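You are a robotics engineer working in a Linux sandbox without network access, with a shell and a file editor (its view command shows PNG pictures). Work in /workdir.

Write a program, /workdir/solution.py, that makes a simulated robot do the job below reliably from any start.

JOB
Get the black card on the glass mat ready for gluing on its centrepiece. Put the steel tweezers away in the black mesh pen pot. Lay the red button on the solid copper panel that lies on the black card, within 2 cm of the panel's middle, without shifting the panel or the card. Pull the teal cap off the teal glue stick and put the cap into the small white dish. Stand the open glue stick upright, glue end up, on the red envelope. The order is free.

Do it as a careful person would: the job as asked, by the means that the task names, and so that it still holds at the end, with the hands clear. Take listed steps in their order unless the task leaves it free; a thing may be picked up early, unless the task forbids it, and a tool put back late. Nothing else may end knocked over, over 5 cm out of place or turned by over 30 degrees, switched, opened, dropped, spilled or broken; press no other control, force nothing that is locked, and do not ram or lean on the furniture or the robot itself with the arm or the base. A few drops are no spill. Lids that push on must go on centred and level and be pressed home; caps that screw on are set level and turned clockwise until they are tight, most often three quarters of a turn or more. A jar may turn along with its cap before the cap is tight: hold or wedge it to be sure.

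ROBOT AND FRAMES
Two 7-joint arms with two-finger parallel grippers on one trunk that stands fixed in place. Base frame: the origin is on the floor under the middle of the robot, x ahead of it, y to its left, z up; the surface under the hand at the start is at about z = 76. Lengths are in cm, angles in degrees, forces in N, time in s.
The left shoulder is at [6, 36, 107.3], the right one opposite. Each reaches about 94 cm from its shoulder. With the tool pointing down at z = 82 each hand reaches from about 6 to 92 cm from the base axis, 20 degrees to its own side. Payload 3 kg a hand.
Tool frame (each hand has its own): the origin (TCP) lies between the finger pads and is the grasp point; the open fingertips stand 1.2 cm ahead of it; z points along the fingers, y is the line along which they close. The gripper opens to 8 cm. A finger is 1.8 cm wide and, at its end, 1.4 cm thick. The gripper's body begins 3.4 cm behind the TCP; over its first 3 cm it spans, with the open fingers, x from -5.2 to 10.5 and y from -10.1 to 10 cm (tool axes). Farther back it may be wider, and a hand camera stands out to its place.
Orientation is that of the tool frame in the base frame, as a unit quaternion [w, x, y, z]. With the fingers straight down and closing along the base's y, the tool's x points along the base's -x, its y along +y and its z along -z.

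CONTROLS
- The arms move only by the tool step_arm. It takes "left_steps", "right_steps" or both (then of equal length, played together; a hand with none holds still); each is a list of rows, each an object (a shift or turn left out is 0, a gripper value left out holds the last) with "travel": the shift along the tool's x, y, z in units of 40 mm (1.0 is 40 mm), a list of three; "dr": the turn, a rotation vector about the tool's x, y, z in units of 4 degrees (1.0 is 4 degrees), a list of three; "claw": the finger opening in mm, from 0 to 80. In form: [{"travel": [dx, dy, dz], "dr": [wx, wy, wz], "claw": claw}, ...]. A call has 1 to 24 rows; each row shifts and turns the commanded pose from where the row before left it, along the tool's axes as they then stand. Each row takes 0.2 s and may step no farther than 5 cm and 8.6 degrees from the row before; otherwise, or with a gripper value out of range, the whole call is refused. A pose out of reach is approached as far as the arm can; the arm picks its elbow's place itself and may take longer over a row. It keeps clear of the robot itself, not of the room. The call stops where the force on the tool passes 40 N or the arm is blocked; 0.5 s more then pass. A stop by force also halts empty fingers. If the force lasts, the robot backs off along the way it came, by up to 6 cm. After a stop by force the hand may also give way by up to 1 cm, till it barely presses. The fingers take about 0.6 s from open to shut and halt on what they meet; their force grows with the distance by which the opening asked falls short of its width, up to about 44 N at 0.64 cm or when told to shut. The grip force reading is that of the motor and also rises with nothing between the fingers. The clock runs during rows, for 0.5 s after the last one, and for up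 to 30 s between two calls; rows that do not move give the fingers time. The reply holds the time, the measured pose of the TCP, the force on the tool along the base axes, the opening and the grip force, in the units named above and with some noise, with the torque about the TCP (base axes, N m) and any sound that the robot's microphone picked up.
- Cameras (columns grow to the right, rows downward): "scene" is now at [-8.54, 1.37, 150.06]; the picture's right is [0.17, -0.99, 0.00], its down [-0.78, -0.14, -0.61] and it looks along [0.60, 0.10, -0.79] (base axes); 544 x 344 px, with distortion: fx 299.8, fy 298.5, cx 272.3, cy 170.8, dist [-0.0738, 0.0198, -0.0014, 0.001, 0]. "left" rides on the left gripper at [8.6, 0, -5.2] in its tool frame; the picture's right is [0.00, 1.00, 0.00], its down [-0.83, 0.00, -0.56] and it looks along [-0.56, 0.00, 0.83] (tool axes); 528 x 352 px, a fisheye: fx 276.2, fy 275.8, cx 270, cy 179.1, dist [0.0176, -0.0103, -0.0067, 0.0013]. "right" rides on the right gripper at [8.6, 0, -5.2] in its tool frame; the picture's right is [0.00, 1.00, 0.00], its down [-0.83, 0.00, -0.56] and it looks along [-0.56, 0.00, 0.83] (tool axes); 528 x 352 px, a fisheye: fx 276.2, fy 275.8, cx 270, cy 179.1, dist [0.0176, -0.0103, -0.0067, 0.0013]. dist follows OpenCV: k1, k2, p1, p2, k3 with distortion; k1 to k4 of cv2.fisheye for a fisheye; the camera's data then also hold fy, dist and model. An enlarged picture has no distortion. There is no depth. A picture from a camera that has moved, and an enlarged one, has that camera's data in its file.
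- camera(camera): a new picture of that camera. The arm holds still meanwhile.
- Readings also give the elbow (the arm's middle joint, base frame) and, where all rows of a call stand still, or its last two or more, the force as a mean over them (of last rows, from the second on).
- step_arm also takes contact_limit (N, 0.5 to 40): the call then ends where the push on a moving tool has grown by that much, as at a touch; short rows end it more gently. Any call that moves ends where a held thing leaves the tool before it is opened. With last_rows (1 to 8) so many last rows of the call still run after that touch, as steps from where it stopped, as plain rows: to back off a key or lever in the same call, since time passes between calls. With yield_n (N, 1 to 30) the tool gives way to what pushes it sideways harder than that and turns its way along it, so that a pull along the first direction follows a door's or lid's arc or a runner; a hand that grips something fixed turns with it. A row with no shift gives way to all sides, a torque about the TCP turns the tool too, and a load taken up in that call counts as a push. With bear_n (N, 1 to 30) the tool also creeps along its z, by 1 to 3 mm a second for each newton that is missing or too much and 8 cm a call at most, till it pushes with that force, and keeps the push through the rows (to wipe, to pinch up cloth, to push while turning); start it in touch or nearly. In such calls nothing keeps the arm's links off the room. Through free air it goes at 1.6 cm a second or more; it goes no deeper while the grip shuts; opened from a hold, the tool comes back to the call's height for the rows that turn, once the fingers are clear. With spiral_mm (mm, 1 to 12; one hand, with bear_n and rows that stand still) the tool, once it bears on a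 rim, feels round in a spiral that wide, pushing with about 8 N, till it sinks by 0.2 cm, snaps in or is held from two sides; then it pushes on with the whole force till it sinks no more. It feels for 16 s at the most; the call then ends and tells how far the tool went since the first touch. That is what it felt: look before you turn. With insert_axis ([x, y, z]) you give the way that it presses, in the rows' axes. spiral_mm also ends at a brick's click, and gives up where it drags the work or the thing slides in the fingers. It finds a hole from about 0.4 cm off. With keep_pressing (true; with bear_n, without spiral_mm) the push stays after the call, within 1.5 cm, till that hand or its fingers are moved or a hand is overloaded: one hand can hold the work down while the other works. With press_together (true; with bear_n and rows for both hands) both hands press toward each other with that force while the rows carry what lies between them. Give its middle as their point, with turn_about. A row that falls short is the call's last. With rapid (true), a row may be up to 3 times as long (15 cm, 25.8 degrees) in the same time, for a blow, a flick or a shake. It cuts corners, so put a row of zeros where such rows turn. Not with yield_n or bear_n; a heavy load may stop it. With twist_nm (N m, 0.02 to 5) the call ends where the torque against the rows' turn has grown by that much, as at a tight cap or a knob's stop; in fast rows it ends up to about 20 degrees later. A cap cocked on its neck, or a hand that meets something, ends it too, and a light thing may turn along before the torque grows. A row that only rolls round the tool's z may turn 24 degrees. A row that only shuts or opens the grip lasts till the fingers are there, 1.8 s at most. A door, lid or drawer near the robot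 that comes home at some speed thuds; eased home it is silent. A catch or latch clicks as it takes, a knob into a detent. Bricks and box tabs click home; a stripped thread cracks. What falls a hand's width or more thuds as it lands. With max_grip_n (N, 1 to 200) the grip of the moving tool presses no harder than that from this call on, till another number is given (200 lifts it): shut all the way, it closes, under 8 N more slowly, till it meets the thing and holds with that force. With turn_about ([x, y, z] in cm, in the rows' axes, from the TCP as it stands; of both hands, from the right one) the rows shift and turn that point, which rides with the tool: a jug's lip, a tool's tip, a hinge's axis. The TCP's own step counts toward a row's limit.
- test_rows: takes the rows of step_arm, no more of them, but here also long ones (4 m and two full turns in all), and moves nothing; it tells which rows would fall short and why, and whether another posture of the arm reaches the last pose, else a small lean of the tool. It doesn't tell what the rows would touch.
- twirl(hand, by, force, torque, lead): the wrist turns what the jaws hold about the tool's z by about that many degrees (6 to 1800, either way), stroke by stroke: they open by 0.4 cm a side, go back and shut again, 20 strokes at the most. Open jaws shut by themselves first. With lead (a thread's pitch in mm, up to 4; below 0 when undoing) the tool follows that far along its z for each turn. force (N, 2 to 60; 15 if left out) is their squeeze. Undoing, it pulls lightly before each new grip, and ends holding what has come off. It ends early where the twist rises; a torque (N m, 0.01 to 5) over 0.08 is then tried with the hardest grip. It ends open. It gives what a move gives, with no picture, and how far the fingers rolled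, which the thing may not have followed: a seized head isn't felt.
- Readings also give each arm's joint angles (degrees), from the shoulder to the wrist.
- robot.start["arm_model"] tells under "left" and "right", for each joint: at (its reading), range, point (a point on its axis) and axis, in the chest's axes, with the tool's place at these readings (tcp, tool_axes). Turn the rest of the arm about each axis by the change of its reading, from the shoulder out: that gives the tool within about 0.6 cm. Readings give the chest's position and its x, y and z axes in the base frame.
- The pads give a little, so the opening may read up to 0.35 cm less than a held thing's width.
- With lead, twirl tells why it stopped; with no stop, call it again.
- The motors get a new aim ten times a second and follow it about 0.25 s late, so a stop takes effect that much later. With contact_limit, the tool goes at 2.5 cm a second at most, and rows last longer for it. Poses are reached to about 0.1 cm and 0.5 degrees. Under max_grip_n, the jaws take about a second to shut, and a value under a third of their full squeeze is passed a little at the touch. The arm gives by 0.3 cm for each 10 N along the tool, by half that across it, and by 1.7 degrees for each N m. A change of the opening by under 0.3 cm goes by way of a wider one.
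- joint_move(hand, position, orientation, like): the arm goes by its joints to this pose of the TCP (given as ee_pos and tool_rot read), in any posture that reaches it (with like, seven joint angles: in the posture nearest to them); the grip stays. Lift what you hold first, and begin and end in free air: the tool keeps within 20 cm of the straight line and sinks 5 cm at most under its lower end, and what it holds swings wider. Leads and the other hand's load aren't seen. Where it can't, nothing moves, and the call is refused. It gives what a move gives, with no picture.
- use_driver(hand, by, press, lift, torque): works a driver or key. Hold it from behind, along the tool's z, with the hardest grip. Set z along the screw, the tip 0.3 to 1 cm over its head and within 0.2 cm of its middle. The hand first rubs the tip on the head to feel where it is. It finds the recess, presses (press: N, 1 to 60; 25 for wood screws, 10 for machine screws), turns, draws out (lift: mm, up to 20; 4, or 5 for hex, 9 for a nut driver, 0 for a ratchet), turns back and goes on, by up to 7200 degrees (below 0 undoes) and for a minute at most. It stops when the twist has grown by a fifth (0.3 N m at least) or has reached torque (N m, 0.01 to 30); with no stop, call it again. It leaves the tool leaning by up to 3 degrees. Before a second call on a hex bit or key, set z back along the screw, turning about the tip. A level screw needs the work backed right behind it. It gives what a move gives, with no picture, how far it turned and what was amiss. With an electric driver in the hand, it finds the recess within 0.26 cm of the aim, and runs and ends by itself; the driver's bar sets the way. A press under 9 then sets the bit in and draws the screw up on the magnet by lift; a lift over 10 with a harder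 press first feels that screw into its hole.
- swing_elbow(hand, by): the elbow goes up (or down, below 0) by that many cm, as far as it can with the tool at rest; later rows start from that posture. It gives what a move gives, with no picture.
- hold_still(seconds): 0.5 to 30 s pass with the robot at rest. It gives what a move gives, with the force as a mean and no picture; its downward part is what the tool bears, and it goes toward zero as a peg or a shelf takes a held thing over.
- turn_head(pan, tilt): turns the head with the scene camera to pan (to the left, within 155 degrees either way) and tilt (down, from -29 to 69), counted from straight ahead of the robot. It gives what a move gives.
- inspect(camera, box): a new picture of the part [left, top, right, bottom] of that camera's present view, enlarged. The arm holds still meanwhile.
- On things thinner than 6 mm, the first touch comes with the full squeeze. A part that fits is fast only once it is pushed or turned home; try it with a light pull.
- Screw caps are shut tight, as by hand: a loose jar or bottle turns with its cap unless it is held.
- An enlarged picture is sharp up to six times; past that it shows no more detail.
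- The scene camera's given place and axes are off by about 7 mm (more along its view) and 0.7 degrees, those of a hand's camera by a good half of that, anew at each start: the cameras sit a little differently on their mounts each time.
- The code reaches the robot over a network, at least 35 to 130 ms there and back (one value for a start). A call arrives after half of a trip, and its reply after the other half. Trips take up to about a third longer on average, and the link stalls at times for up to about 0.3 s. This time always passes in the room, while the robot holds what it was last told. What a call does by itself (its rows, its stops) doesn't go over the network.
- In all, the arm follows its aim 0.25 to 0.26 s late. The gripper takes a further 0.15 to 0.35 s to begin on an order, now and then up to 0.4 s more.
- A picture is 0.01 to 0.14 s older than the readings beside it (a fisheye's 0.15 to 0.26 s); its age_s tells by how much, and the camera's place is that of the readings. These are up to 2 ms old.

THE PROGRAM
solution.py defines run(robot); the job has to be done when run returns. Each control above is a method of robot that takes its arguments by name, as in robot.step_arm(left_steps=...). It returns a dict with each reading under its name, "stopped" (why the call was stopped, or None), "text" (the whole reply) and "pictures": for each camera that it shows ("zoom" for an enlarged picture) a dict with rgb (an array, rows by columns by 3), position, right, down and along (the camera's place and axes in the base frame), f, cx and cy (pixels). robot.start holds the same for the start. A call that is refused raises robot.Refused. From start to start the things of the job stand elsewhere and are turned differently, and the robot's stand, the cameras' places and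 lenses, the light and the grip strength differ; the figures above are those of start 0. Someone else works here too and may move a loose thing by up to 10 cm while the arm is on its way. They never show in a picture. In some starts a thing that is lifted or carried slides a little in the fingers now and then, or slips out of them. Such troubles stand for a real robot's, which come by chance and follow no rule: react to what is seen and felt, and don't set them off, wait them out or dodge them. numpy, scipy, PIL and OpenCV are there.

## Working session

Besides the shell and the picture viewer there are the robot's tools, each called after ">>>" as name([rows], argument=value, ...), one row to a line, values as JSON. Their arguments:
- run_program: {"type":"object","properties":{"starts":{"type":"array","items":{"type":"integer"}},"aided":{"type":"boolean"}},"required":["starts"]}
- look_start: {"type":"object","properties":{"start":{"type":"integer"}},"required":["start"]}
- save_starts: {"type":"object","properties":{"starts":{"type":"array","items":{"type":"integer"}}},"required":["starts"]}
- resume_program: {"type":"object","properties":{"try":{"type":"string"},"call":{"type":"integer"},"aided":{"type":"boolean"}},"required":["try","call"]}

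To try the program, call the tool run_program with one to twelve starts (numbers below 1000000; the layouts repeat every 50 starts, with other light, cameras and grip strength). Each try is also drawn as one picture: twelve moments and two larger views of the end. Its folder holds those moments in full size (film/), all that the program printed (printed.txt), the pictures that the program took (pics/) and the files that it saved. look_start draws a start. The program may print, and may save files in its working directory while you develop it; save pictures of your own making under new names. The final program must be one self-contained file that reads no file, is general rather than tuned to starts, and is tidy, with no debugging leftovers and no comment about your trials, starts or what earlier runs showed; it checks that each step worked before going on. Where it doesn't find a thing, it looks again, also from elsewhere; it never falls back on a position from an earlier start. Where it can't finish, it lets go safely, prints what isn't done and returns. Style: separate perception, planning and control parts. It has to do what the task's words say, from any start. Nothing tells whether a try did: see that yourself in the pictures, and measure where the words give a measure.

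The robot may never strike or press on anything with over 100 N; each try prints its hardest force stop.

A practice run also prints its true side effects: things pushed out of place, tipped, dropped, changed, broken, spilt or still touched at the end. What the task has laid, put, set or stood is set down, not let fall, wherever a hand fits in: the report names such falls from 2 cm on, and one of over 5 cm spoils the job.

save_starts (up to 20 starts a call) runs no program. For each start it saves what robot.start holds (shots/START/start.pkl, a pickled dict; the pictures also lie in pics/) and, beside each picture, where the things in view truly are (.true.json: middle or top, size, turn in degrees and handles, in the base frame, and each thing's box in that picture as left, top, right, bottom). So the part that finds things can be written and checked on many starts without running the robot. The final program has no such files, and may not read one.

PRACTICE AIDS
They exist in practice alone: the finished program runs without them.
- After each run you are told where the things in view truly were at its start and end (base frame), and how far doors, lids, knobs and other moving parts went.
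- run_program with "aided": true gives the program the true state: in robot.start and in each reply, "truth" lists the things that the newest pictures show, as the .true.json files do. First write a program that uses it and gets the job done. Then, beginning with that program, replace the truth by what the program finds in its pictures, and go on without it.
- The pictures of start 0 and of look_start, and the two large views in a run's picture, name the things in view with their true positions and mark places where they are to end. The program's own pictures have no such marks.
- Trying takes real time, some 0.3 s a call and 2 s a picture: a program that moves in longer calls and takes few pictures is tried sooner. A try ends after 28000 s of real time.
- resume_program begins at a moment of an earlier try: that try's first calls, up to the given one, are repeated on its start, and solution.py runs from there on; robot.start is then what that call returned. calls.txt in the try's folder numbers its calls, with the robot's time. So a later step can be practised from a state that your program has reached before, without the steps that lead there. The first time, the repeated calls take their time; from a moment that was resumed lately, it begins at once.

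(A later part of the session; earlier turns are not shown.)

>>> run_program(starts=[64,70,72,73,74,75,76,77,78,79], aided=true)

```text
start 64: the program ran to its end; ended at 438 s after 182 calls; force stops 0; side effects: button red was dropped, not set down; picture: runs/018_start64/film.png
truly, at the start (base frame, cm): steel craft tweezers middle [86.6, -12.2, 76.8], turned -122.0 degrees; pen pot middle [48.3, 9.6, 80.9], turned -12.0 degrees; button middle [53.1, 17.0, 76.2], turned -116.0 degrees; copper spacer panel middle [68.7, 9.5, 76.6], turned -93.0 degrees; glue stick middle [55.0, -18.0, 80.3], turned -90.0 degrees; small dish middle [73.2, -16.4, 77.7], turned -94.0 degrees; red envelope middle [39.8, 22.0, 76.0], turned -7.0 degrees; short lamp head middle [80.8, -27.5, 133.6], turned to 0.0 degrees (shut -60.0, open 60.0); red gel pen cap middle [51.9, 9.4, 86.7], turned -12.0 degrees; yellow gel pen cap middle [51.7, 8.3, 86.8], turned -12.0 degrees; glue stick cap middle [55.0, -18.0, 84.1], turned -90.0 degrees; red gel pen middle [49.1, 10.0, 82.3], turned -12.0 degrees; yellow gel pen middle [48.9, 8.9, 82.3], turned -12.0 degrees; white background panel middle [71.5, -30.0, 76.0], turned -92.0 degrees; cream greeting label middle [80.5, -28.5, 76.0], turned -87.0 degrees
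truly, at the end (base frame, cm): steel craft tweezers middle [49.6, 7.5, 82.1], turned -176.0 degrees; pen pot middle [48.3, 9.6, 80.9], turned -12.0 degrees; button middle [68.7, 9.6, 76.8], turned 86.0 degrees; copper spacer panel middle [68.7, 9.5, 76.6], turned -94.0 degrees; glue stick middle [39.8, 22.2, 80.4], turned -117.0 degrees; small dish middle [73.2, -16.4, 77.7], turned -94.0 degrees; red envelope middle [39.8, 22.0, 76.0], turned -7.0 degrees; craft glue bottle middle [52.7, -62.0, 77.5], turned -90.0 degrees; cream card base middle [67.5, -45.5, 76.0], turned -88.0 degrees; white insert paper middle [69.0, -65.5, 76.0]
truly, parts that move: short lamp head turns from -60 (shut) to 60 (open) degrees: 0 at the start, 0 to 0 on the way, 0 at the end; tweezer leg turns from 0 (shut) to 4 (open) degrees: -0 at the start, -0 to -0 on the way, -0 at the end; sliding press bed slides from 0 (shut) to 170 (open) mm: 0 at the start, 0 to 0 on the way, 0 at the end; press crank turns from 0 (shut) to 360 (open) degrees: 0 at the start, 0 to 0 on the way, 0 at the end; long lamp head turns from -60 (shut) to 60 (open) degrees: 0 at the start, 0 to 0 on the way, 0 at the end
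[32] holding the button
[33] heard thud
[33] setback: the button slipped out of the fingers
[63] holding the button
[73] set the button down
[85] things have changed on the way to the tweezers; planning anew
[94] holding the tweezers
[100] ~~ tweezers in right off [-0.57  0.04  0.21] tilt 49
[101] ~~ tweezers in right off [-0.57  0.04  0.21] tilt 49
[118] set the tweezers down
[127] holding the stick
[139] pulled the cap off
[148] set the stick down
[159] set the cap down
[182] done: the button on the middle of the copper panel
[182] done: the tweezers in the pen pot
[182] done: the open glue stick upright on the envelope
[182] done: the cap in the dish
cpu 117.8

start 70: the program ran to its end; ended at 369 s after 157 calls; force stops 0; side effects: none; picture: runs/018_start70/film.png
truly, at the start (base frame, cm): steel craft tweezers middle [71.6, -2.2, 76.8], turned -122.0 degrees; pen pot middle [24.7, -12.4, 80.9], turned -22.0 degrees; button middle [37.2, 33.9, 76.2], turned 91.0 degrees; copper spacer panel middle [53.7, 19.5, 76.6], turned -93.0 degrees; glue stick middle [40.0, -8.0, 80.3], turned -90.0 degrees; small dish middle [57.3, -4.7, 77.7], turned -171.0 degrees; red envelope middle [23.6, 17.0, 76.0], turned 91.0 degrees; glue stick cap middle [40.0, -8.0, 84.1], turned -90.0 degrees; red gel pen cap middle [28.2, -13.3, 86.7], turned -22.0 degrees; yellow gel pen cap middle [27.8, -14.3, 86.8], turned -22.0 degrees; black card panel middle [53.7, 19.7, 76.5], turned -94.0 degrees; clear glue cap middle [67.7, 31.1, 78.1], turned -90.0 degrees; red gel pen middle [25.6, -12.2, 82.3], turned -22.0 degrees; white background panel middle [56.5, -20.0, 76.0], turned -92.0 degrees; yellow gel pen middle [25.2, -13.2, 82.3], turned -22.0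 degrees; glass craft mat middle [64.1, 19.7, 76.2], turned -90.0 degrees
truly, at the end (base frame, cm): steel craft tweezers middle [24.0, -11.5, 81.4], turned 48.0 degrees; pen pot middle [24.8, -12.3, 80.9], turned -23.0 degrees; button middle [53.8, 19.4, 76.8], turned 61.0 degrees; copper spacer panel middle [53.7, 19.5, 76.6], turned -93.0 degrees; glue stick middle [23.9, 17.1, 80.4], turned 135.0 degrees; small dish middle [57.3, -4.7, 77.7], turned -171.0 degrees; red envelope middle [23.6, 17.0, 76.0], turned 91.0 degrees; craft glue bottle middle [37.7, -52.0, 77.5], turned -90.0 degrees; white insert paper middle [54.0, -55.5, 76.0]; cream card base middle [52.5, -35.5, 76.0], turned -88.0 degrees; sliding press bed middle [64.4, 70.0, 81.3], slid to 0.0 (shut 0.0, open 17.0); press crank middle [72.0, 66.8, 85.1], turned to 0.0 degrees (shut 0.0, open 360.0); lid middle [73.0, -52.0, 81.5], turned -90.0 degrees; yellow gel pen cap middle [27.8, -14.2, 86.7], turned -21.0 degrees; gold beads jar middle [73.0, -52.0, 78.9], turned -90.0 degrees; red gel pen cap middle [28.2, -13.4, 86.7], turned -19.0 degrees
truly, parts that move: sliding press bed slides from 0 (shut) to 170 (open) mm: 0 at the start, 0 to 0 on the way, 0 at the end; press crank turns from 0 (shut) to 360 (open) degrees: 0 at the start, 0 to 0 on the way, 0 at the end; tweezer leg turns from 0 (shut) to 4 (open) degrees: -0 at the start, -0 to 0.1 on the way, -0 at the end
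[31] holding the button
[41] set the button down
[49] things have changed on the way to the tweezers; planning anew
[58] holding the tweezers
[83] set the tweezers down
[93] holding the stick
[105] pulled the cap off
[116] set the stick down
[123] things have changed on the way to the dish; planning anew
[133] set the cap down
[157] done: the button on the middle of the copper panel
[157] done: the tweezers in the pen pot
[157] done: the open glue stick upright on the envelope
[157] done: the cap in the dish
cpu 93.3

start 72: the program ran to its end; ended at 340 s after 145 calls; force stops 0; side effects: none; picture: runs/018_start72/film.png
truly, at the start (base frame, cm): steel craft tweezers middle [71.6, -2.2, 76.8], turned -122.0 degrees; pen pot middle [36.7, -18.5, 80.9], turned 128.0 degrees; button middle [36.1, 25.2, 76.2], turned 179.0 degrees; copper spacer panel middle [53.7, 19.5, 76.6], turned -93.0 degrees; glue stick middle [40.0, -8.0, 80.3], turned -90.0 degrees; small dish middle [52.5, -3.0, 77.7], turned -90.0 degrees; red envelope middle [25.2, 28.0, 76.0], turned 157.0 degrees; yellow gel pen cap middle [34.9, -15.4, 86.8], turned 128.0 degrees; red gel pen cap middle [34.1, -16.0, 86.7], turned 128.0 degrees; glue stick cap middle [40.0, -8.0, 84.1], turned -90.0 degrees; yellow gel pen middle [36.7, -17.6, 82.3], turned 128.0 degrees; red gel pen middle [35.8, -18.3, 82.3], turned 128.0 degrees; white background panel middle [56.5, -20.0, 76.0], turned -92.0 degrees; cream greeting label middle [65.5, -18.5, 76.0], turned -87.0 degrees; black card panel middle [53.7, 19.7, 76.5], turned -94.0 degrees; copper art deco frame middle [54.6, 9.6, 76.5], turned -95.0 degrees
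truly, at the end (base frame, cm): steel craft tweezers middle [34.0, -19.5, 82.4], turned 28.0 degrees; pen pot middle [36.7, -18.5, 80.9], turned 128.0 degrees; button middle [53.8, 19.1, 76.8], turned 150.0 degrees; copper spacer panel middle [53.7, 19.5, 76.6], turned -93.0 degrees; glue stick middle [25.4, 28.4, 80.4], turned 104.0 degrees; small dish middle [52.5, -3.0, 77.7], turned -90.0 degrees; red envelope middle [25.2, 28.0, 76.0], turned 157.0 degrees; craft glue bottle middle [37.7, -52.0, 77.5], turned -90.0 degrees; white insert paper middle [54.0, -55.5, 76.0]; cream card base middle [52.5, -35.5, 76.0], turned -88.0 degrees; sliding press bed middle [64.4, 70.0, 81.3], slid to 0.0 (shut 0.0, open 17.0); tweezer leg middle [34.2, -19.2, 82.8], turned to -0.0 degrees (shut 0.0, open 4.0); red gel pen middle [35.8, -18.3, 82.2], turned 128.0 degrees; red gel pen cap middle [34.1, -16.0, 86.7], turned 128.0 degrees; yellow gel pen middle [36.7, -17.6, 82.2], turned 128.0 degrees; yellow gel pen cap middle [34.9, -15.4, 86.7], turned 128.0 degrees
truly, parts that move: sliding press bed slides from 0 (shut) to 170 (open) mm: 0 at the start, 0 to 0 on the way, 0 at the end; press crank turns from 0 (shut) to 360 (open) degrees: 0 at the start, 0 to 0 on the way, 0 at the end; tweezer leg turns from 0 (shut) to 4 (open) degrees: -0 at the start, -0 to 0.3 on the way, -0 at the end
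[30] holding the button
[40] set the button down
[52] holding the tweezers
[79] set the tweezers down
[90] holding the stick
[102] pulled the cap off
[111] set the stick down
[121] set the cap down
[145] done: the button on the middle of the copper panel
[145] done: the tweezers in the pen pot
[145] done: the open glue stick upright on the envelope
[145] done: the cap in the dish
cpu 84.2

start 73: the program ran to its end; ended at 328 s after 145 calls; force stops 0; side effects: none; picture: runs/018_start73/film.png
truly, at the start (base frame, cm): steel craft tweezers middle [71.6, -7.1, 76.8], turned -122.0 degrees; pen pot middle [27.9, -4.8, 80.9], turned 159.0 degrees; button middle [39.6, 30.6, 76.2], turned 84.0 degrees; copper spacer panel middle [53.7, 14.5, 76.6], turned -93.0 degrees; glue stick middle [40.0, -13.0, 80.3], turned -90.0 degrees; small dish middle [57.4, -9.3, 77.7], turned 163.0 degrees; red envelope middle [28.1, 18.7, 76.0], turned -89.0 degrees; glue stick cap middle [40.0, -13.0, 84.1], turned -90.0 degrees; red gel pen cap middle [24.4, -4.0, 86.7], turned 159.0 degrees; yellow gel pen cap middle [24.8, -3.0, 86.8], turned 159.0 degrees; red gel pen middle [27.0, -5.0, 82.3], turned 159.0 degrees; yellow gel pen middle [27.4, -4.0, 82.3], turned 159.0 degrees; white background panel middle [56.5, -25.0, 76.0], turned -92.0 degrees; clear glue cap middle [67.7, 26.1, 78.1], turned -90.0 degrees; copper art deco frame middle [54.6, 4.6, 76.5], turned -95.0 degrees; cream greeting label middle [65.5, -23.5, 76.0], turned -87.0 degrees
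truly, at the end (base frame, cm): steel craft tweezers middle [29.1, -5.9, 81.4], turned -139.0 degrees; pen pot middle [27.9, -4.8, 80.9], turned 159.0 degrees; button middle [53.7, 14.5, 76.8], turned 54.0 degrees; copper spacer panel middle [53.7, 14.5, 76.6], turned -93.0 degrees; glue stick middle [28.2, 18.8, 80.4], turned 135.0 degrees; small dish middle [57.4, -9.3, 77.7], turned 163.0 degrees; red envelope middle [28.1, 18.7, 76.0], turned -89.0 degrees; craft glue bottle middle [37.7, -57.0, 77.5], turned -90.0 degrees; white insert paper middle [54.0, -60.5, 76.0]; cream card base middle [52.5, -40.5, 76.0], turned -88.0 degrees; sliding press bed middle [64.4, 65.0, 81.3], slid to 0.0 (shut 0.0, open 17.0); press crank middle [72.0, 61.8, 85.1], turned to 0.0 degrees (shut 0.0, open 360.0); lid middle [73.0, -57.0, 81.5], turned -90.0 degrees; ruler middle [46.5, 87.0, 76.1], turned -89.0 degrees; white background panel middle [56.5, -25.0, 76.0], turned -92.0 degrees; gold beads jar middle [73.0, -57.0, 78.9], turned -90.0 degrees
truly, parts that move: sliding press bed slides from 0 (shut) to 170 (open) mm: 0 at the start, 0 to 0 on the way, 0 at the end; press crank turns from 0 (shut) to 360 (open) degrees: 0 at the start, 0 to 0 on the way, 0 at the end; tweezer leg turns from 0 (shut) to 4 (open) degrees: -0 at the start, -0 to 0.2 on the way, -0 at the end
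[31] holding the button
[41] set the button down
[53] holding the tweezers
[78] set the tweezers down
[88] holding the stick
[100] pulled the cap off
[109] set the stick down
[121] set the cap down
[145] done: the button on the middle of the copper panel
[145] done: the tweezers in the pen pot
[145] done: the open glue stick upright on the envelope
[145] done: the cap in the dish
cpu 82.6

start 74: the program ran to its end; ended at 352 s after 152 calls; force stops 0; side effects: none; picture: runs/018_start74/film.png
truly, at the start (base frame, cm): steel craft tweezers middle [71.6, -2.2, 76.8], turned -122.0 degrees; pen pot middle [40.6, -17.3, 80.9], turned -129.0 degrees; button middle [29.7, 18.6, 76.2], turned -51.0 degrees; copper spacer panel middle [53.7, 19.5, 76.6], turned -93.0 degrees; glue stick middle [40.0, -8.0, 80.3], turned -90.0 degrees; small dish middle [57.3, -5.0, 77.7], turned 96.0 degrees; red envelope middle [35.6, 30.5, 76.0], turned -116.0 degrees; red gel pen cap middle [38.8, -20.4, 86.7], turned -129.0 degrees; yellow gel pen cap middle [38.0, -19.8, 86.8], turned -129.0 degrees; glue stick cap middle [40.0, -8.0, 84.1], turned -90.0 degrees; red gel pen middle [40.6, -18.2, 82.3], turned -129.0 degrees; yellow gel pen middle [39.7, -17.5, 82.3], turned -129.0 degrees; white background panel middle [56.5, -20.0, 76.0], turned -92.0 degrees; black card panel middle [53.7, 19.7, 76.5], turned -94.0 degrees; clear glue cap middle [67.7, 31.1, 78.1], turned -90.0 degrees; cream card base middle [52.5, -35.5, 76.0], turned -88.0 degrees
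truly, at the end (base frame, cm): steel craft tweezers middle [38.1, -17.5, 82.1], turned 70.0 degrees; pen pot middle [40.6, -17.3, 80.9], turned -129.0 degrees; button middle [53.9, 19.2, 76.8], turned -66.0 degrees; copper spacer panel middle [53.7, 19.5, 76.6], turned -94.0 degrees; glue stick middle [35.7, 30.6, 80.4], turned 60.0 degrees; small dish middle [57.3, -5.0, 77.7], turned 96.0 degrees; red envelope middle [35.6, 30.5, 76.0], turned -116.0 degrees; craft glue bottle middle [37.7, -52.0, 77.5], turned -90.0 degrees; white insert paper middle [54.0, -55.5, 76.0]; cream card base middle [52.5, -35.5, 76.0], turned -88.0 degrees; red gel pen cap middle [38.8, -20.4, 86.7], turned -129.0 degrees; yellow gel pen cap middle [38.0, -19.8, 86.7], turned -127.0 degrees; sliding press bed middle [64.4, 70.0, 81.3], slid to 0.0 (shut 0.0, open 17.0); tweezer leg middle [38.1, -17.3, 82.6], turned to -0.0 degrees (shut 0.0, open 4.0); red gel pen middle [40.6, -18.2, 82.2], turned -129.0 degrees; press crank middle [72.0, 66.8, 85.1], turned to 0.0 degrees (shut 0.0, open 360.0)
truly, parts that move: sliding press bed slides from 0 (shut) to 170 (open) mm: 0 at the start, 0 to 0 on the way, 0 at the end; press crank turns from 0 (shut) to 360 (open) degrees: 0 at the start, 0 to 0 on the way, 0 at the end; tweezer leg turns from 0 (shut) to 4 (open) degrees: -0 at the start, -0 to 0.2 on the way, -0 at the end
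[26] things have changed on the way to the button; planning anew
[35] holding the button
[45] set the button down
[57] holding the tweezers
[84] set the tweezers down
[95] holding the stick
[108] pulled the cap off
[117] set the stick down
[128] set the cap down
[152] done: the button on the middle of the copper panel
[152] done: the tweezers in the pen pot
[152] done: the open glue stick upright on the envelope
[152] done: the cap in the dish
cpu 89.7

start 75: the program ran to its end; ended at 330 s after 143 calls; force stops 0; side effects: none; picture: runs/018_start75/film.png
truly, at the start (base frame, cm): steel craft tweezers middle [71.6, -17.1, 76.8], turned -122.0 degrees; pen pot middle [35.8, 1.4, 80.9], turned -136.0 degrees; button middle [19.7, 15.0, 76.2], turned -63.0 degrees; copper spacer panel middle [53.7, 4.5, 76.6], turned -93.0 degrees; glue stick middle [40.0, -23.0, 80.3], turned -90.0 degrees; small dish middle [52.2, -19.0, 77.7], turned -108.0 degrees; red envelope middle [29.5, 26.4, 76.0], turned 149.0 degrees; short lamp head middle [65.8, -32.5, 133.6], turned to 0.0 degrees (shut -60.0, open 60.0); glue stick cap middle [40.0, -23.0, 84.1], turned -90.0 degrees; red gel pen cap middle [33.6, -1.4, 86.7], turned -136.0 degrees; yellow gel pen cap middle [32.8, -0.7, 86.8], turned -136.0 degrees; clear glue cap middle [67.7, 16.1, 78.1], turned -90.0 degrees; black card panel middle [53.7, 4.7, 76.5], turned -94.0 degrees; red gel pen middle [35.7, 0.5, 82.3], turned -136.0 degrees; yellow gel pen middle [34.9, 1.3, 82.3], turned -136.0 degrees; copper offcut middle [71.3, 25.5, 76.6], turned 70.0 degrees
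truly, at the end (base frame, cm): steel craft tweezers middle [36.3, 2.4, 81.4], turned 150.0 degrees; pen pot middle [35.8, 1.4, 80.9], turned -136.0 degrees; button middle [53.6, 4.5, 76.8], turned -96.0 degrees; copper spacer panel middle [53.7, 4.5, 76.6], turned -93.0 degrees; glue stick middle [29.8, 27.1, 80.4], turned 90.0 degrees; small dish middle [52.2, -19.0, 77.7], turned -108.0 degrees; red envelope middle [29.5, 26.4, 76.0], turned 149.0 degrees; craft glue bottle middle [37.7, -67.0, 77.5], turned -90.0 degrees; cream card base middle [52.5, -50.5, 76.0], turned -88.0 degrees; sliding press bed middle [64.4, 55.0, 81.3], slid to 0.0 (shut 0.0, open 17.0); white insert paper middle [54.0, -70.5, 76.0]; ruler middle [46.5, 77.0, 76.1], turned -89.0 degrees; white background panel middle [56.5, -35.0, 76.0], turned -92.0 degrees; red mounting card middle [60.0, 71.5, 76.0], turned -96.0 degrees; press crank middle [72.0, 51.8, 85.1], turned to 0.0 degrees (shut 0.0, open 360.0); kraft gift tag middle [65.5, -43.5, 76.0], turned -94.0 degrees
truly, parts that move: short lamp head turns from -60 (shut) to 60 (open) degrees: 0 at the start, 0 to 0 on the way, 0 at the end; sliding press bed slides from 0 (shut) to 170 (open) mm: 0 at the start, 0 to 0 on the way, 0 at the end; press crank turns from 0 (shut) to 360 (open) degrees: 0 at the start, 0 to 0 on the way, 0 at the end; tweezer leg turns from 0 (shut) to 4 (open) degrees: -0 at the start, -0 to 0.1 on the way, -0 at the end
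[30] holding the button
[40] set the button down
[52] holding the tweezers
[57] ~~ tweezers in right off [0.42 0.02 0.01] tilt 30
[58] ~~ tweezers in right off [0.42 0.02 0.01] tilt 30
[78] set the tweezers down
[87] holding the stick
[100] pulled the cap off
[109] set the stick down
[114] ~~ cap in right off [0.47 0.   0.15] tilt 8
[119] set the cap down
[143] done: the button on the middle of the copper panel
[143] done: the tweezers in the pen pot
[143] done: the open glue stick upright on the envelope
[143] done: the cap in the dish
cpu 88.7

start 76: the program ran to its end; ended at 353 s after 159 calls; force stops 0; side effects: none; picture: runs/018_start76/film.png
truly, at the start (base frame, cm): steel craft tweezers middle [76.6, -7.2, 76.8], turned -122.0 degrees; pen pot middle [31.9, -20.1, 80.9], turned 56.0 degrees; button middle [36.3, 12.0, 76.2], turned -126.0 degrees; copper spacer panel middle [58.7, 14.5, 76.6], turned -93.0 degrees; glue stick middle [45.0, -13.0, 80.3], turned -90.0 degrees; small dish middle [59.8, -8.8, 77.7], turned -175.0 degrees; red envelope middle [39.8, 33.3, 76.0], turned -103.0 degrees; glue stick cap middle [45.0, -13.0, 84.1], turned -90.0 degrees; yellow gel pen cap middle [34.3, -17.4, 86.8], turned 56.0 degrees; red gel pen cap middle [33.4, -16.8, 86.7], turned 56.0 degrees; short lamp head middle [70.8, -22.5, 133.6], turned to 0.0 degrees (shut -60.0, open 60.0); yellow gel pen middle [32.8, -19.8, 82.3], turned 56.0 degrees; red gel pen middle [31.8, -19.2, 82.3], turned 56.0 degrees; white background panel middle [61.5, -25.0, 76.0], turned -92.0 degrees; black card panel middle [58.7, 14.7, 76.5], turned -94.0 degrees; cream card base middle [57.5, -40.5, 76.0], turned -88.0 degrees
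truly, at the end (base frame, cm): steel craft tweezers middle [31.2, -21.6, 81.5], turned -19.0 degrees; pen pot middle [31.9, -20.1, 80.9], turned 56.0 degrees; button middle [58.7, 14.6, 76.8], turned 174.0 degrees; copper spacer panel middle [58.7, 14.5, 76.6], turned -94.0 degrees; glue stick middle [39.7, 33.5, 80.4], turned 75.0 degrees; small dish middle [59.8, -8.8, 77.7], turned -175.0 degrees; red envelope middle [39.8, 33.3, 76.0], turned -103.0 degrees; craft glue bottle middle [42.7, -57.0, 77.5], turned -90.0 degrees; white insert paper middle [59.0, -60.5, 76.0]; cream card base middle [57.5, -40.5, 76.0], turned -88.0 degrees; tweezer leg middle [31.3, -21.5, 82.0], turned to -0.0 degrees (shut 0.0, open 4.0); yellow gel pen middle [32.7, -19.7, 82.2], turned 52.0 degrees; yellow gel pen cap middle [34.2, -17.4, 86.7], turned 52.0 degrees; red gel pen middle [31.8, -19.2, 82.2], turned 56.0 degrees; red gel pen cap middle [33.4, -16.8, 86.7], turned 56.0 degrees; sliding press bed middle [69.4, 65.0, 81.3], slid to 0.0 (shut 0.0, open 17.0)
truly, parts that move: short lamp head turns from -60 (shut) to 60 (open) degrees: 0 at the start, 0 to 0 on the way, 0 at the end; sliding press bed slides from 0 (shut) to 170 (open) mm: 0 at the start, 0 to 0 on the way, 0 at the end; tweezer leg turns from 0 (shut) to 4 (open) degrees: -0 at the start, -0 to -0 on the way, -0 at the end
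[33] holding the button
[43] set the button down
[55] holding the tweezers
[84] set the tweezers down
[95] holding the stick
[108] pulled the cap off
[117] set the stick down
[131] set the cap down
[159] done: the button on the middle of the copper panel
[159] done: the tweezers in the pen pot
[159] done: the open glue stick upright on the envelope
[159] done: the cap in the dish
cpu 91.1

start 77: the program ran to its end; ended at 349 s after 148 calls; force stops 0; side effects: none; picture: runs/018_start77/film.png
truly, at the start (base frame, cm): steel craft tweezers middle [71.6, -17.2, 76.8], turned -122.0 degrees; pen pot middle [27.3, -7.9, 80.9], turned -62.0 degrees; button middle [35.9, -0.6, 76.2], turned 173.0 degrees; copper spacer panel middle [53.7, 4.5, 76.6], turned -93.0 degrees; glue stick middle [40.0, -23.0, 80.3], turned -90.0 degrees; small dish middle [50.4, -18.7, 77.7], turned 169.0 degrees; red envelope middle [27.9, 21.1, 76.0], turned 82.0 degrees; glue stick cap middle [40.0, -23.0, 84.1], turned -90.0 degrees; red gel pen cap middle [29.5, -10.8, 86.7], turned -62.0 degrees; white background panel middle [56.5, -35.0, 76.0], turned -92.0 degrees; yellow gel pen cap middle [28.5, -11.3, 86.8], turned -62.0 degrees; cream greeting label middle [65.5, -33.5, 76.0], turned -87.0 degrees; black card panel middle [53.7, 4.7, 76.5], turned -94.0 degrees; tweezer leg middle [71.8, -16.8, 77.1], turned to -0.0 degrees (shut 0.0, open 4.0); copper art deco frame middle [54.6, -5.4, 76.5], turned -95.0 degrees; red ink pad lid middle [75.0, -34.0, 77.4], turned -90.0 degrees
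truly, at the end (base frame, cm): steel craft tweezers middle [29.6, -8.5, 82.1], turned 92.0 degrees; pen pot middle [27.3, -7.9, 80.9], turned -62.0 degrees; button middle [53.4, 4.6, 76.8], turned 129.0 degrees; copper spacer panel middle [53.7, 4.5, 76.6], turned -94.0 degrees; glue stick middle [28.1, 21.3, 80.4], turned 106.0 degrees; small dish middle [50.4, -18.7, 77.7], turned 169.0 degrees; red envelope middle [27.9, 21.1, 76.0], turned 82.0 degrees; craft glue bottle middle [37.7, -67.0, 77.5], turned -90.0 degrees; cream card base middle [52.5, -50.5, 76.0], turned -88.0 degrees; sliding press bed middle [64.4, 55.0, 81.3], slid to 0.0 (shut 0.0, open 17.0); white insert paper middle [54.0, -70.5, 76.0]; ruler middle [46.5, 77.0, 76.1], turned -89.0 degrees; white background panel middle [56.5, -35.0, 76.0], turned -92.0 degrees; red mounting card middle [60.0, 71.5, 76.0], turned -96.0 degrees; press crank middle [72.0, 51.8, 85.1], turned to 0.0 degrees (shut 0.0, open 360.0); kraft gift tag middle [65.5, -43.5, 76.0], turned -94.0 degrees
truly, parts that move: tweezer leg turns from 0 (shut) to 4 (open) degrees: -0 at the start, -0 to 0.1 on the way, -0 at the end; sliding press bed slides from 0 (shut) to 170 (open) mm: 0 at the start, 0 to 0 on the way, 0 at the end; press crank turns from 0 (shut) to 360 (open) degrees: 0 at the start, 0 to 0 on the way, 0 at the end
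[30] holding the button
[40] set the button down
[52] holding the tweezers
[81] set the tweezers down
[92] holding the stick
[104] pulled the cap off
[113] set the stick down
[125] set the cap down
[148] done: the button on the middle of the copper panel
[148] done: the tweezers in the pen pot
[148] done: the open glue stick upright on the envelope
[148] done: the cap in the dish
cpu 86.8

start 78: the program ran to its end; ended at 348 s after 151 calls; force stops 0; side effects: none; picture: runs/018_start78/film.png
truly, at the start (base frame, cm): steel craft tweezers middle [71.6, -2.1, 76.8], turned -122.0 degrees; pen pot middle [31.2, -16.2, 80.9], turned 13.0 degrees; button middle [39.5, 18.7, 76.2], turned 157.0 degrees; copper spacer panel middle [53.7, 19.5, 76.6], turned -93.0 degrees; glue stick middle [40.0, -8.0, 80.3], turned -90.0 degrees; small dish middle [55.3, -3.2, 77.7], turned -170.0 degrees; red envelope middle [31.3, 4.3, 76.0], turned 177.0 degrees; yellow gel pen cap middle [34.8, -15.9, 86.8], turned 13.0 degrees; red gel pen cap middle [34.6, -14.9, 86.7], turned 13.0 degrees; glue stick cap middle [40.0, -8.0, 84.1], turned -90.0 degrees; yellow gel pen middle [32.0, -16.6, 82.3], turned 13.0 degrees; red gel pen middle [31.8, -15.5, 82.3], turned 13.0 degrees; white background panel middle [56.5, -20.0, 76.0], turned -92.0 degrees; black card panel middle [53.7, 19.7, 76.5], turned -94.0 degrees; glass craft mat middle [64.1, 19.7, 76.2], turned -90.0 degrees; copper art deco frame middle [54.6, 9.6, 76.5], turned -95.0 degrees
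truly, at the end (base frame, cm): steel craft tweezers middle [29.7, -16.0, 81.5], turned 100.0 degrees; pen pot middle [30.9, -15.8, 80.9], turned 12.0 degrees; button middle [53.9, 19.4, 76.8], turned 125.0 degrees; copper spacer panel middle [53.7, 19.5, 76.6], turned -93.0 degrees; glue stick middle [31.5, 4.6, 80.4], turned 132.0 degrees; small dish middle [55.3, -3.2, 77.7], turned -170.0 degrees; red envelope middle [31.3, 4.3, 76.0], turned 177.0 degrees; craft glue bottle middle [37.7, -52.0, 77.5], turned -90.0 degrees; white insert paper middle [54.0, -55.5, 76.0]; cream card base middle [52.5, -35.5, 76.0], turned -88.0 degrees; sliding press bed middle [64.4, 70.0, 81.3], slid to 0.0 (shut 0.0, open 17.0); yellow gel pen cap middle [34.5, -15.7, 86.8], turned 15.0 degrees; press crank middle [72.0, 66.8, 85.1], turned to 0.0 degrees (shut 0.0, open 360.0); lid middle [73.0, -52.0, 81.5], turned -90.0 degrees; red gel pen cap middle [34.4, -14.8, 86.7], turned 18.0 degrees; yellow gel pen middle [31.8, -16.3, 82.3], turned 15.0 degrees
truly, parts that move: sliding press bed slides from 0 (shut) to 170 (open) mm: 0 at the start, 0 to 0 on the way, 0 at the end; press crank turns from 0 (shut) to 360 (open) degrees: 0 at the start, 0 to 0 on the way, 0 at the end; tweezer leg turns from 0 (shut) to 4 (open) degrees: -0 at the start, -0 to 0.1 on the way, -0 at the end
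[30] holding the button
[40] set the button down
[48] things have changed on the way to the tweezers; planning anew
[57] holding the tweezers
[82] ~~ pen pot moved [ 31.1 -16.   80.9] -> [30.9, -15.8, 80.9]
[82] set the tweezers down
[92] holding the stick
[106] pulled the cap off
[115] set the stick down
[127] set the cap down
[151] done: the button on the middle of the copper panel
[151] done: the tweezers in the pen pot
[151] done: the open glue stick upright on the envelope
[151] done: the cap in the dish
cpu 102.5

start 79: the program ran to its end; ended at 336 s after 144 calls; force stops 0; side effects: none; picture: runs/018_start79/film.png
truly, at the start (base frame, cm): steel craft tweezers middle [71.6, -7.2, 76.8], turned -122.0 degrees; pen pot middle [34.2, 3.1, 80.9], turned -74.0 degrees; button middle [24.6, -1.6, 76.2], turned -26.0 degrees; copper spacer panel middle [53.7, 14.5, 76.6], turned -93.0 degrees; glue stick middle [40.0, -13.0, 80.3], turned -90.0 degrees; small dish middle [50.8, -10.5, 77.7], turned -61.0 degrees; red envelope middle [24.8, 22.9, 76.0], turned 55.0 degrees; glue stick cap middle [40.0, -13.0, 84.1], turned -90.0 degrees; red gel pen cap middle [35.7, -0.2, 86.7], turned -74.0 degrees; yellow gel pen cap middle [34.7, -0.5, 86.8], turned -74.0 degrees; red gel pen middle [34.9, 2.5, 82.3], turned -74.0 degrees; short lamp head middle [65.8, -22.5, 133.6], turned to 0.0 degrees (shut -60.0, open 60.0); yellow gel pen middle [33.9, 2.2, 82.3], turned -74.0 degrees; white background panel middle [56.5, -25.0, 76.0], turned -92.0 degrees; clear glue cap middle [67.7, 26.1, 78.1], turned -90.0 degrees; copper art deco frame middle [54.6, 4.6, 76.5], turned -95.0 degrees
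truly, at the end (base frame, cm): steel craft tweezers middle [33.9, 4.9, 81.4], turned -165.0 degrees; pen pot middle [34.2, 3.1, 80.9], turned -74.0 degrees; button middle [53.7, 14.9, 76.8], turned 43.0 degrees; copper spacer panel middle [53.7, 14.5, 76.6], turned -94.0 degrees; glue stick middle [25.2, 22.9, 80.4], turned 120.0 degrees; small dish middle [50.8, -10.5, 77.7], turned -61.0 degrees; red envelope middle [24.8, 22.9, 76.0], turned 55.0 degrees; craft glue bottle middle [37.7, -57.0, 77.5], turned -90.0 degrees; white insert paper middle [54.0, -60.5, 76.0]; cream card base middle [52.5, -40.5, 76.0], turned -88.0 degrees; sliding press bed middle [64.4, 65.0, 81.3], slid to 0.0 (shut 0.0, open 17.0); press crank middle [72.0, 61.8, 85.1], turned to 0.0 degrees (shut 0.0, open 360.0); lid middle [73.0, -57.0, 81.5], turned -90.0 degrees; ruler middle [46.5, 87.0, 76.1], turned -89.0 degrees; white background panel middle [56.5, -25.0, 76.0], turned -92.0 degrees; gold beads jar middle [73.0, -57.0, 78.9], turned -90.0 degrees
truly, parts that move: short lamp head turns from -60 (shut) to 60 (open) degrees: 0 at the start, 0 to 0 on the way, 0 at the end; sliding press bed slides from 0 (shut) to 170 (open) mm: 0 at the start, 0 to 0 on the way, 0 at the end; press crank turns from 0 (shut) to 360 (open) degrees: 0 at the start, 0 to 0 on the way, 0 at the end; tweezer leg turns from 0 (shut) to 4 (open) degrees: -0 at the start, -0 to 0.2 on the way, -0 at the end
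[32] holding the button
[42] set the button down
[51] holding the tweezers
[78] set the tweezers down
[88] holding the stick
[100] pulled the cap off
[109] set the stick down
[120] set the cap down
[144] done: the button on the middle of the copper panel
[144] done: the tweezers in the pen pot
[144] done: the open glue stick upright on the envelope
[144] done: the cap in the dish
cpu 81.1
```

```bash
cd /workdir && for r in 017 018; do grep -v locate runs/${r}_start64/calls.log | sed -n '24,40p' | cut -c1-210; echo; done; grep -v locate runs/018_start64/calls.log | sed -n '56,74p' | cut -c1-230; grep -l "slipped" runs/*/printed.txt | xargs grep -H "slipped"; sed -n 30,35p runs/018_start64/calls.txt | cut -c1-300
```

```text
24 t=69.7 joint_move swing>travel><genexpr>>swing left [49.19, 42.09, 97.02] gap 4.21 F [0.0, -0.3, -0.4] J [-9, -8, -2, 143, 11, 51, -79]  
25 t=71.8 joint_move swing>travel><genexpr>>swing left [56.13, 22.03, 90.17] gap 4.21 F [0.7, -0.1, 0.9] J [0, 15, 9, 126, 27, 52, -130]  
26 t=71.8 camera home_in>look_again>close_look>take
27 t=77.7 step_arm work>pick>home_in>creep left [53.91, 18.25, 80.69] gap 4.21 F [-0.3, -0.3, 0.0] J [4, 25, 11, 128, 32, 38, -133]  
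28 t=77.7 camera home_in>look_again>close_look>take
29 t=80.4 step_arm _run_code>work>pick>creep left [53.14, 16.91, 78.3] gap 4.21 F [0.7, 0.1, -0.4] J [5, 28, 12, 128, 34, 35, -134]  
30 t=83.1 step_arm work>pick>feel_down>creep left [53.18, 17.05, 77.48] gap 4.21 F [-0.4, -0.3, -0.5] J [5, 30, 12, 128, 34, 34, -134] stopped in row 11 (left hand): the force on the tool changed by as much as 
31 t=84.7 step_arm _run_code>work>pick>grip left [53.14, 16.94, 77.57] gap 2.06 F [-1.4, 0.2, 2.9] J [5, 30, 12, 128, 34, 34, -134]  
32 t=86.8 step_arm work>pick>retreat>move left [54.06, 18.52, 85.72] gap 2.05 F [-1.1, 0.4, -0.9] J [3, 18, 11, 129, 30, 44, -130]  
33 t=89.3 step_arm put_in_place>home_in>go_to>move left [68.7, 9.02, 90.24] gap 2.05 F [-0.5, -0.4, 0.1] J [12, 32, 8, 102, 30, 41, -93]  
34 t=89.3 camera home_in>look_again>close_look>take | button in left: off [-0.14 -0.01  0.38] tilt 2
35 t=95.3 step_arm carry_on>put_in_place>home_in>creep left [68.79, 9.29, 80.11] gap 2.05 F [0.3, 0.4, 0.3] J [12, 43, 9, 100, 33, 33, -99]  
36 t=95.3 camera home_in>look_again>close_look>take | button in left: off [-0.12  0.    0.34] tilt 2
37 t=97.9 step_arm carry_on>put_in_place>set_down>creep left [68.73, 9.15, 78.94] gap 2.05 F [0.3, -1.2, 0.1] J [12, 44, 10, 100, 33, 32, -99]  
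38 t=100.6 step_arm put_in_place>set_down>feel_down>creep left [68.76, 9.16, 78.16] gap 2.05 F [-0.5, 0.1, -0.1] J [12, 46, 10, 99, 33, 32, -100] stopped in row 11 (left hand): the force on the tool changed by 
39 t=101.3 step_arm carry_on>put_in_place>set_down>move left [68.69, 9.13, 78.37] gap 2.05 F [0.6, -0.1, -1.2] J [12, 45, 10, 99, 33, 32, -100]  
40 t=102.3 step_arm put_in_place>set_down>back_off>open left [68.69, 9.13, 78.37] gap 3.81 F [-0.8, -0.3, 0.5] J [12, 45, 10, 99, 33, 32, -100]  

24 t=72.6 joint_move swing>travel><genexpr>>swing left [49.17, 42.07, 97.06] gap 4.17 F [-0.1, 0.6, -0.1] J [-9, -8, -2, 143, 11, 51, -79]  
25 t=74.5 joint_move swing>travel><genexpr>>swing left [56.14, 22.03, 90.15] gap 4.17 F [-0.2, -0.2, -0.7] J [0, 15, 10, 126, 27, 52, -129]  
26 t=74.5 camera home_in>look_again>close_look>take
27 t=80.4 step_arm work>pick>home_in>creep left [53.97, 18.45, 80.59] gap 4.17 F [-0.3, 0.3, -0.7] J [4, 26, 11, 128, 32, 38, -133]  
28 t=80.4 camera home_in>look_again>close_look>take
29 t=83.2 step_arm _run_code>work>pick>creep left [53.29, 17.28, 78.19] gap 4.17 F [-1.1, -0.4, 0.9] J [5, 29, 12, 128, 33, 35, -133]  
30 t=85.6 step_arm work>pick>feel_down>creep left [53.36, 17.34, 77.48] gap 4.17 F [0.4, -0.4, -0.3] J [5, 30, 12, 128, 33, 34, -134] stopped in row 9 (left hand): the force on the tool changed by as much as wa
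31 t=87.3 step_arm _run_code>work>pick>grip left [53.32, 17.32, 77.48] gap 2.0 F [0.3, 0.0, 0.2] J [5, 30, 12, 128, 33, 34, -134]  
32 t=89.1 step_arm work>pick>retreat>move left [53.42, 17.35, 85.08] gap 2.0 F [0.0, 0.3, -0.2] J [4, 19, 12, 130, 31, 42, -129]  
33 t=91.6 step_arm put_in_place>home_in>go_to>move left [68.58, 9.36, 90.18] gap 0.03 F [1.3, 1.3, -0.4] J [12, 32, 8, 102, 29, 42, -93]  thud
34 t=93.0 step_arm work>survey>tour>open left [68.56, 9.38, 90.18] gap 7.94 F [1.3, -0.1, 0.1] J [12, 32, 8, 103, 30, 42, -93]  
35 t=96.4 joint_move swing>travel><genexpr>>swing left [53.03, 22.04, 98.97] gap 7.94 F [-0.1, -0.3, -0.2] J [10, -4, 6, 136, 0, 48, 16]  
36 t=96.4 camera work>survey>tour>take
37 t=98.4 joint_move swing>travel><genexpr>>swing left [35.95, 22.02, 99.0] gap 7.94 F [-0.3, 0.6, -0.4] J [16, -34, 10, 164, 7, 50, 19]  
38 t=98.4 camera work>survey>tour>take
39 t=101.7 joint_move swing>travel><genexpr>>swing left [40.81, 21.61, 99.45] gap 7.94 F [0.1, 0.5, 0.0] J [16, -24, 7, 156, 4, 48, -71]  
40 t=104.6 joint_move swing>travel><genexpr>>swing left [45.98, 21.99, 99.02] gap 7.94 F [-0.4, -0.7, 0.2] J [14, -15, 5, 148, 2, 47, -162]  

56 t=157.0 joint_move swing>travel><genexpr>>swing left [68.85, 6.29, 91.65] gap 4.28 F [-0.9, -1.0, 0.3] J [16, 36, 11, 91, -8, 54, -60]  
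57 t=157.0 camera home_in>look_again>close_look>take
58 t=162.8 step_arm work>pick>home_in>creep left [68.81, 6.42, 81.15] gap 4.28 F [1.1, -0.7, 0.2] J [17, 45, 10, 91, -10, 44, -59]  
59 t=162.8 camera home_in>look_again>close_look>take
60 t=165.4 step_arm _run_code>work>pick>creep left [68.79, 6.32, 78.53] gap 4.28 F [0.0, -0.6, 0.8] J [17, 48, 9, 90, -10, 42, -59]  
61 t=167.8 step_arm work>pick>feel_down>creep left [68.8, 6.39, 77.8] gap 4.28 F [-0.3, 0.1, 0.9] J [17, 49, 9, 90, -10, 42, -59] stopped in row 9 (left hand): the force on the tool changed by as much as was asked; the commanded p
62 t=168.9 step_arm _run_code>work>pick>grip left [68.8, 6.38, 77.81] gap 2.03 F [0.4, 0.3, 0.5] J [17, 49, 9, 90, -10, 42, -59]  
63 t=170.7 step_arm work>pick>retreat>move left [68.65, 6.41, 85.48] gap 2.03 F [-0.3, 0.2, 0.5] J [16, 41, 10, 92, -9, 48, -59]  
64 t=172.3 step_arm put_in_place>home_in>go_to>move left [68.65, 9.31, 89.8] gap 2.03 F [-0.3, 0.6, 0.3] J [14, 35, 11, 96, -8, 50, -62]  
65 t=172.3 camera home_in>look_again>close_look>take | button in left: off [0.2  0.05 0.09] tilt 180
66 t=178.2 step_arm carry_on>put_in_place>home_in>creep left [68.74, 9.39, 79.75] gap 2.03 F [0.7, -0.5, -0.1] J [14, 45, 10, 95, -10, 41, -61]  
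67 t=178.2 camera home_in>look_again>close_look>take | button in left: off [0.22 0.06 0.04] tilt 180
68 t=180.9 step_arm carry_on>put_in_place>set_down>creep left [68.69, 9.42, 78.64] gap 2.03 F [-0.2, -0.5, -0.2] J [14, 46, 10, 94, -11, 40, -61]  
69 t=183.7 step_arm put_in_place>set_down>feel_down>creep left [68.75, 9.39, 77.8] gap 2.03 F [-0.8, -0.9, 0.8] J [15, 47, 9, 94, -11, 40, -60] stopped in row 11 (left hand): the force on the tool changed by as much as was asked; 
70 t=184.5 step_arm carry_on>put_in_place>set_down>move left [68.73, 9.38, 78.04] gap 2.03 F [0.5, 0.0, -0.5] J [15, 47, 9, 94, -11, 40, -60]  
71 t=185.7 step_arm put_in_place>set_down>back_off>open left [68.74, 9.38, 78.03] gap 3.85 F [0.8, -0.5, 0.0] J [15, 47, 9, 94, -11, 40, -60]  
72 t=188.1 step_arm set_down>back_off>retreat>move left [68.68, 9.46, 89.93] gap 3.85 F [0.3, 0.6, 0.7] J [13, 34, 12, 96, -9, 50, -62]  
73 t=188.1 camera set_down>look_again>close_look>take
74 t=197.2 step_arm work>pick>home_in>open right [36.03, -54.0, 99.99] gap 3.4 F [-0.4, -1.2, -0.3] J [-24, -30, -7, 160, -4, 51, -28]  
runs/009_start0/printed.txt:[30] setback: the button slipped out of the right hand
runs/012_start0/printed.txt:[129] setback: the cap slipped out of the right hand
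runs/012_start5/printed.txt:[102] setback: the stick slipped out of the right hand
runs/013_start6/printed.txt:[34] setback: the button slipped out of the left hand
runs/013_start6/printed.txt:[108] setback: the tweezers slipped out of the left hand
runs/013_start6/printed.txt:[238] setback: the stick slipped out of the right hand
runs/013_start7/printed.txt:[31] setback: the button slipped out of the right hand
runs/013_start7/printed.txt:[65] setback: the button slipped out of the left hand
runs/013_start7/printed.txt:[94] setback: the button slipped out of the right hand
runs/013_start7/printed.txt:[163] setback: the tweezers slipped out of the left hand
runs/013_start7/printed.txt:[272] setback: the cap slipped out of the right hand
runs/013_start8/printed.txt:[34] setback: the button slipped out of the right hand
runs/013_start8/printed.txt:[86] setback: the tweezers slipped out of the right hand
runs/013_start8/printed.txt:[157] setback: the stick slipped out of the right hand
runs/013_start8/printed.txt:[217] setback: the cap slipped out of the left hand
runs/016_start15/printed.txt:[55] setback: the tweezers slipped out of the fingers
runs/016_start15/printed.txt:[128] setback: the stick slipped out of the fingers
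runs/016_start15/printed.txt:[188] setback: the cap slipped out of the fingers
runs/016_start16/printed.txt:[44] setback: the button slipped out of the fingers
runs/016_start16/printed.txt:[101] setback: the tweezers slipped out of the fingers
runs/016_start16/printed.txt:[156] setback: the stick slipped out of the fingers
runs/016_start16/printed.txt:[233] setback: the cap slipped out of the fingers
runs/016_start17/printed.txt:[34] setback: the button slipped out of the fingers
runs/016_start17/printed.txt:[92] setback: the tweezers slipped out of the fingers
runs/016_start17/printed.txt:[168] setback: the stick slipped out of the fingers
runs/016_start17/printed.txt:[228] setback: the cap slipped out of the fingers
runs/018_start64/printed.txt:[33] setback: the button slipped out of the fingers
30 85.6 s step_arm
31 87.3 s step_arm
32 89.1 s step_arm
33 91.6 s step_arm
34 93.0 s step_arm
35 96.4 s joint_move
```

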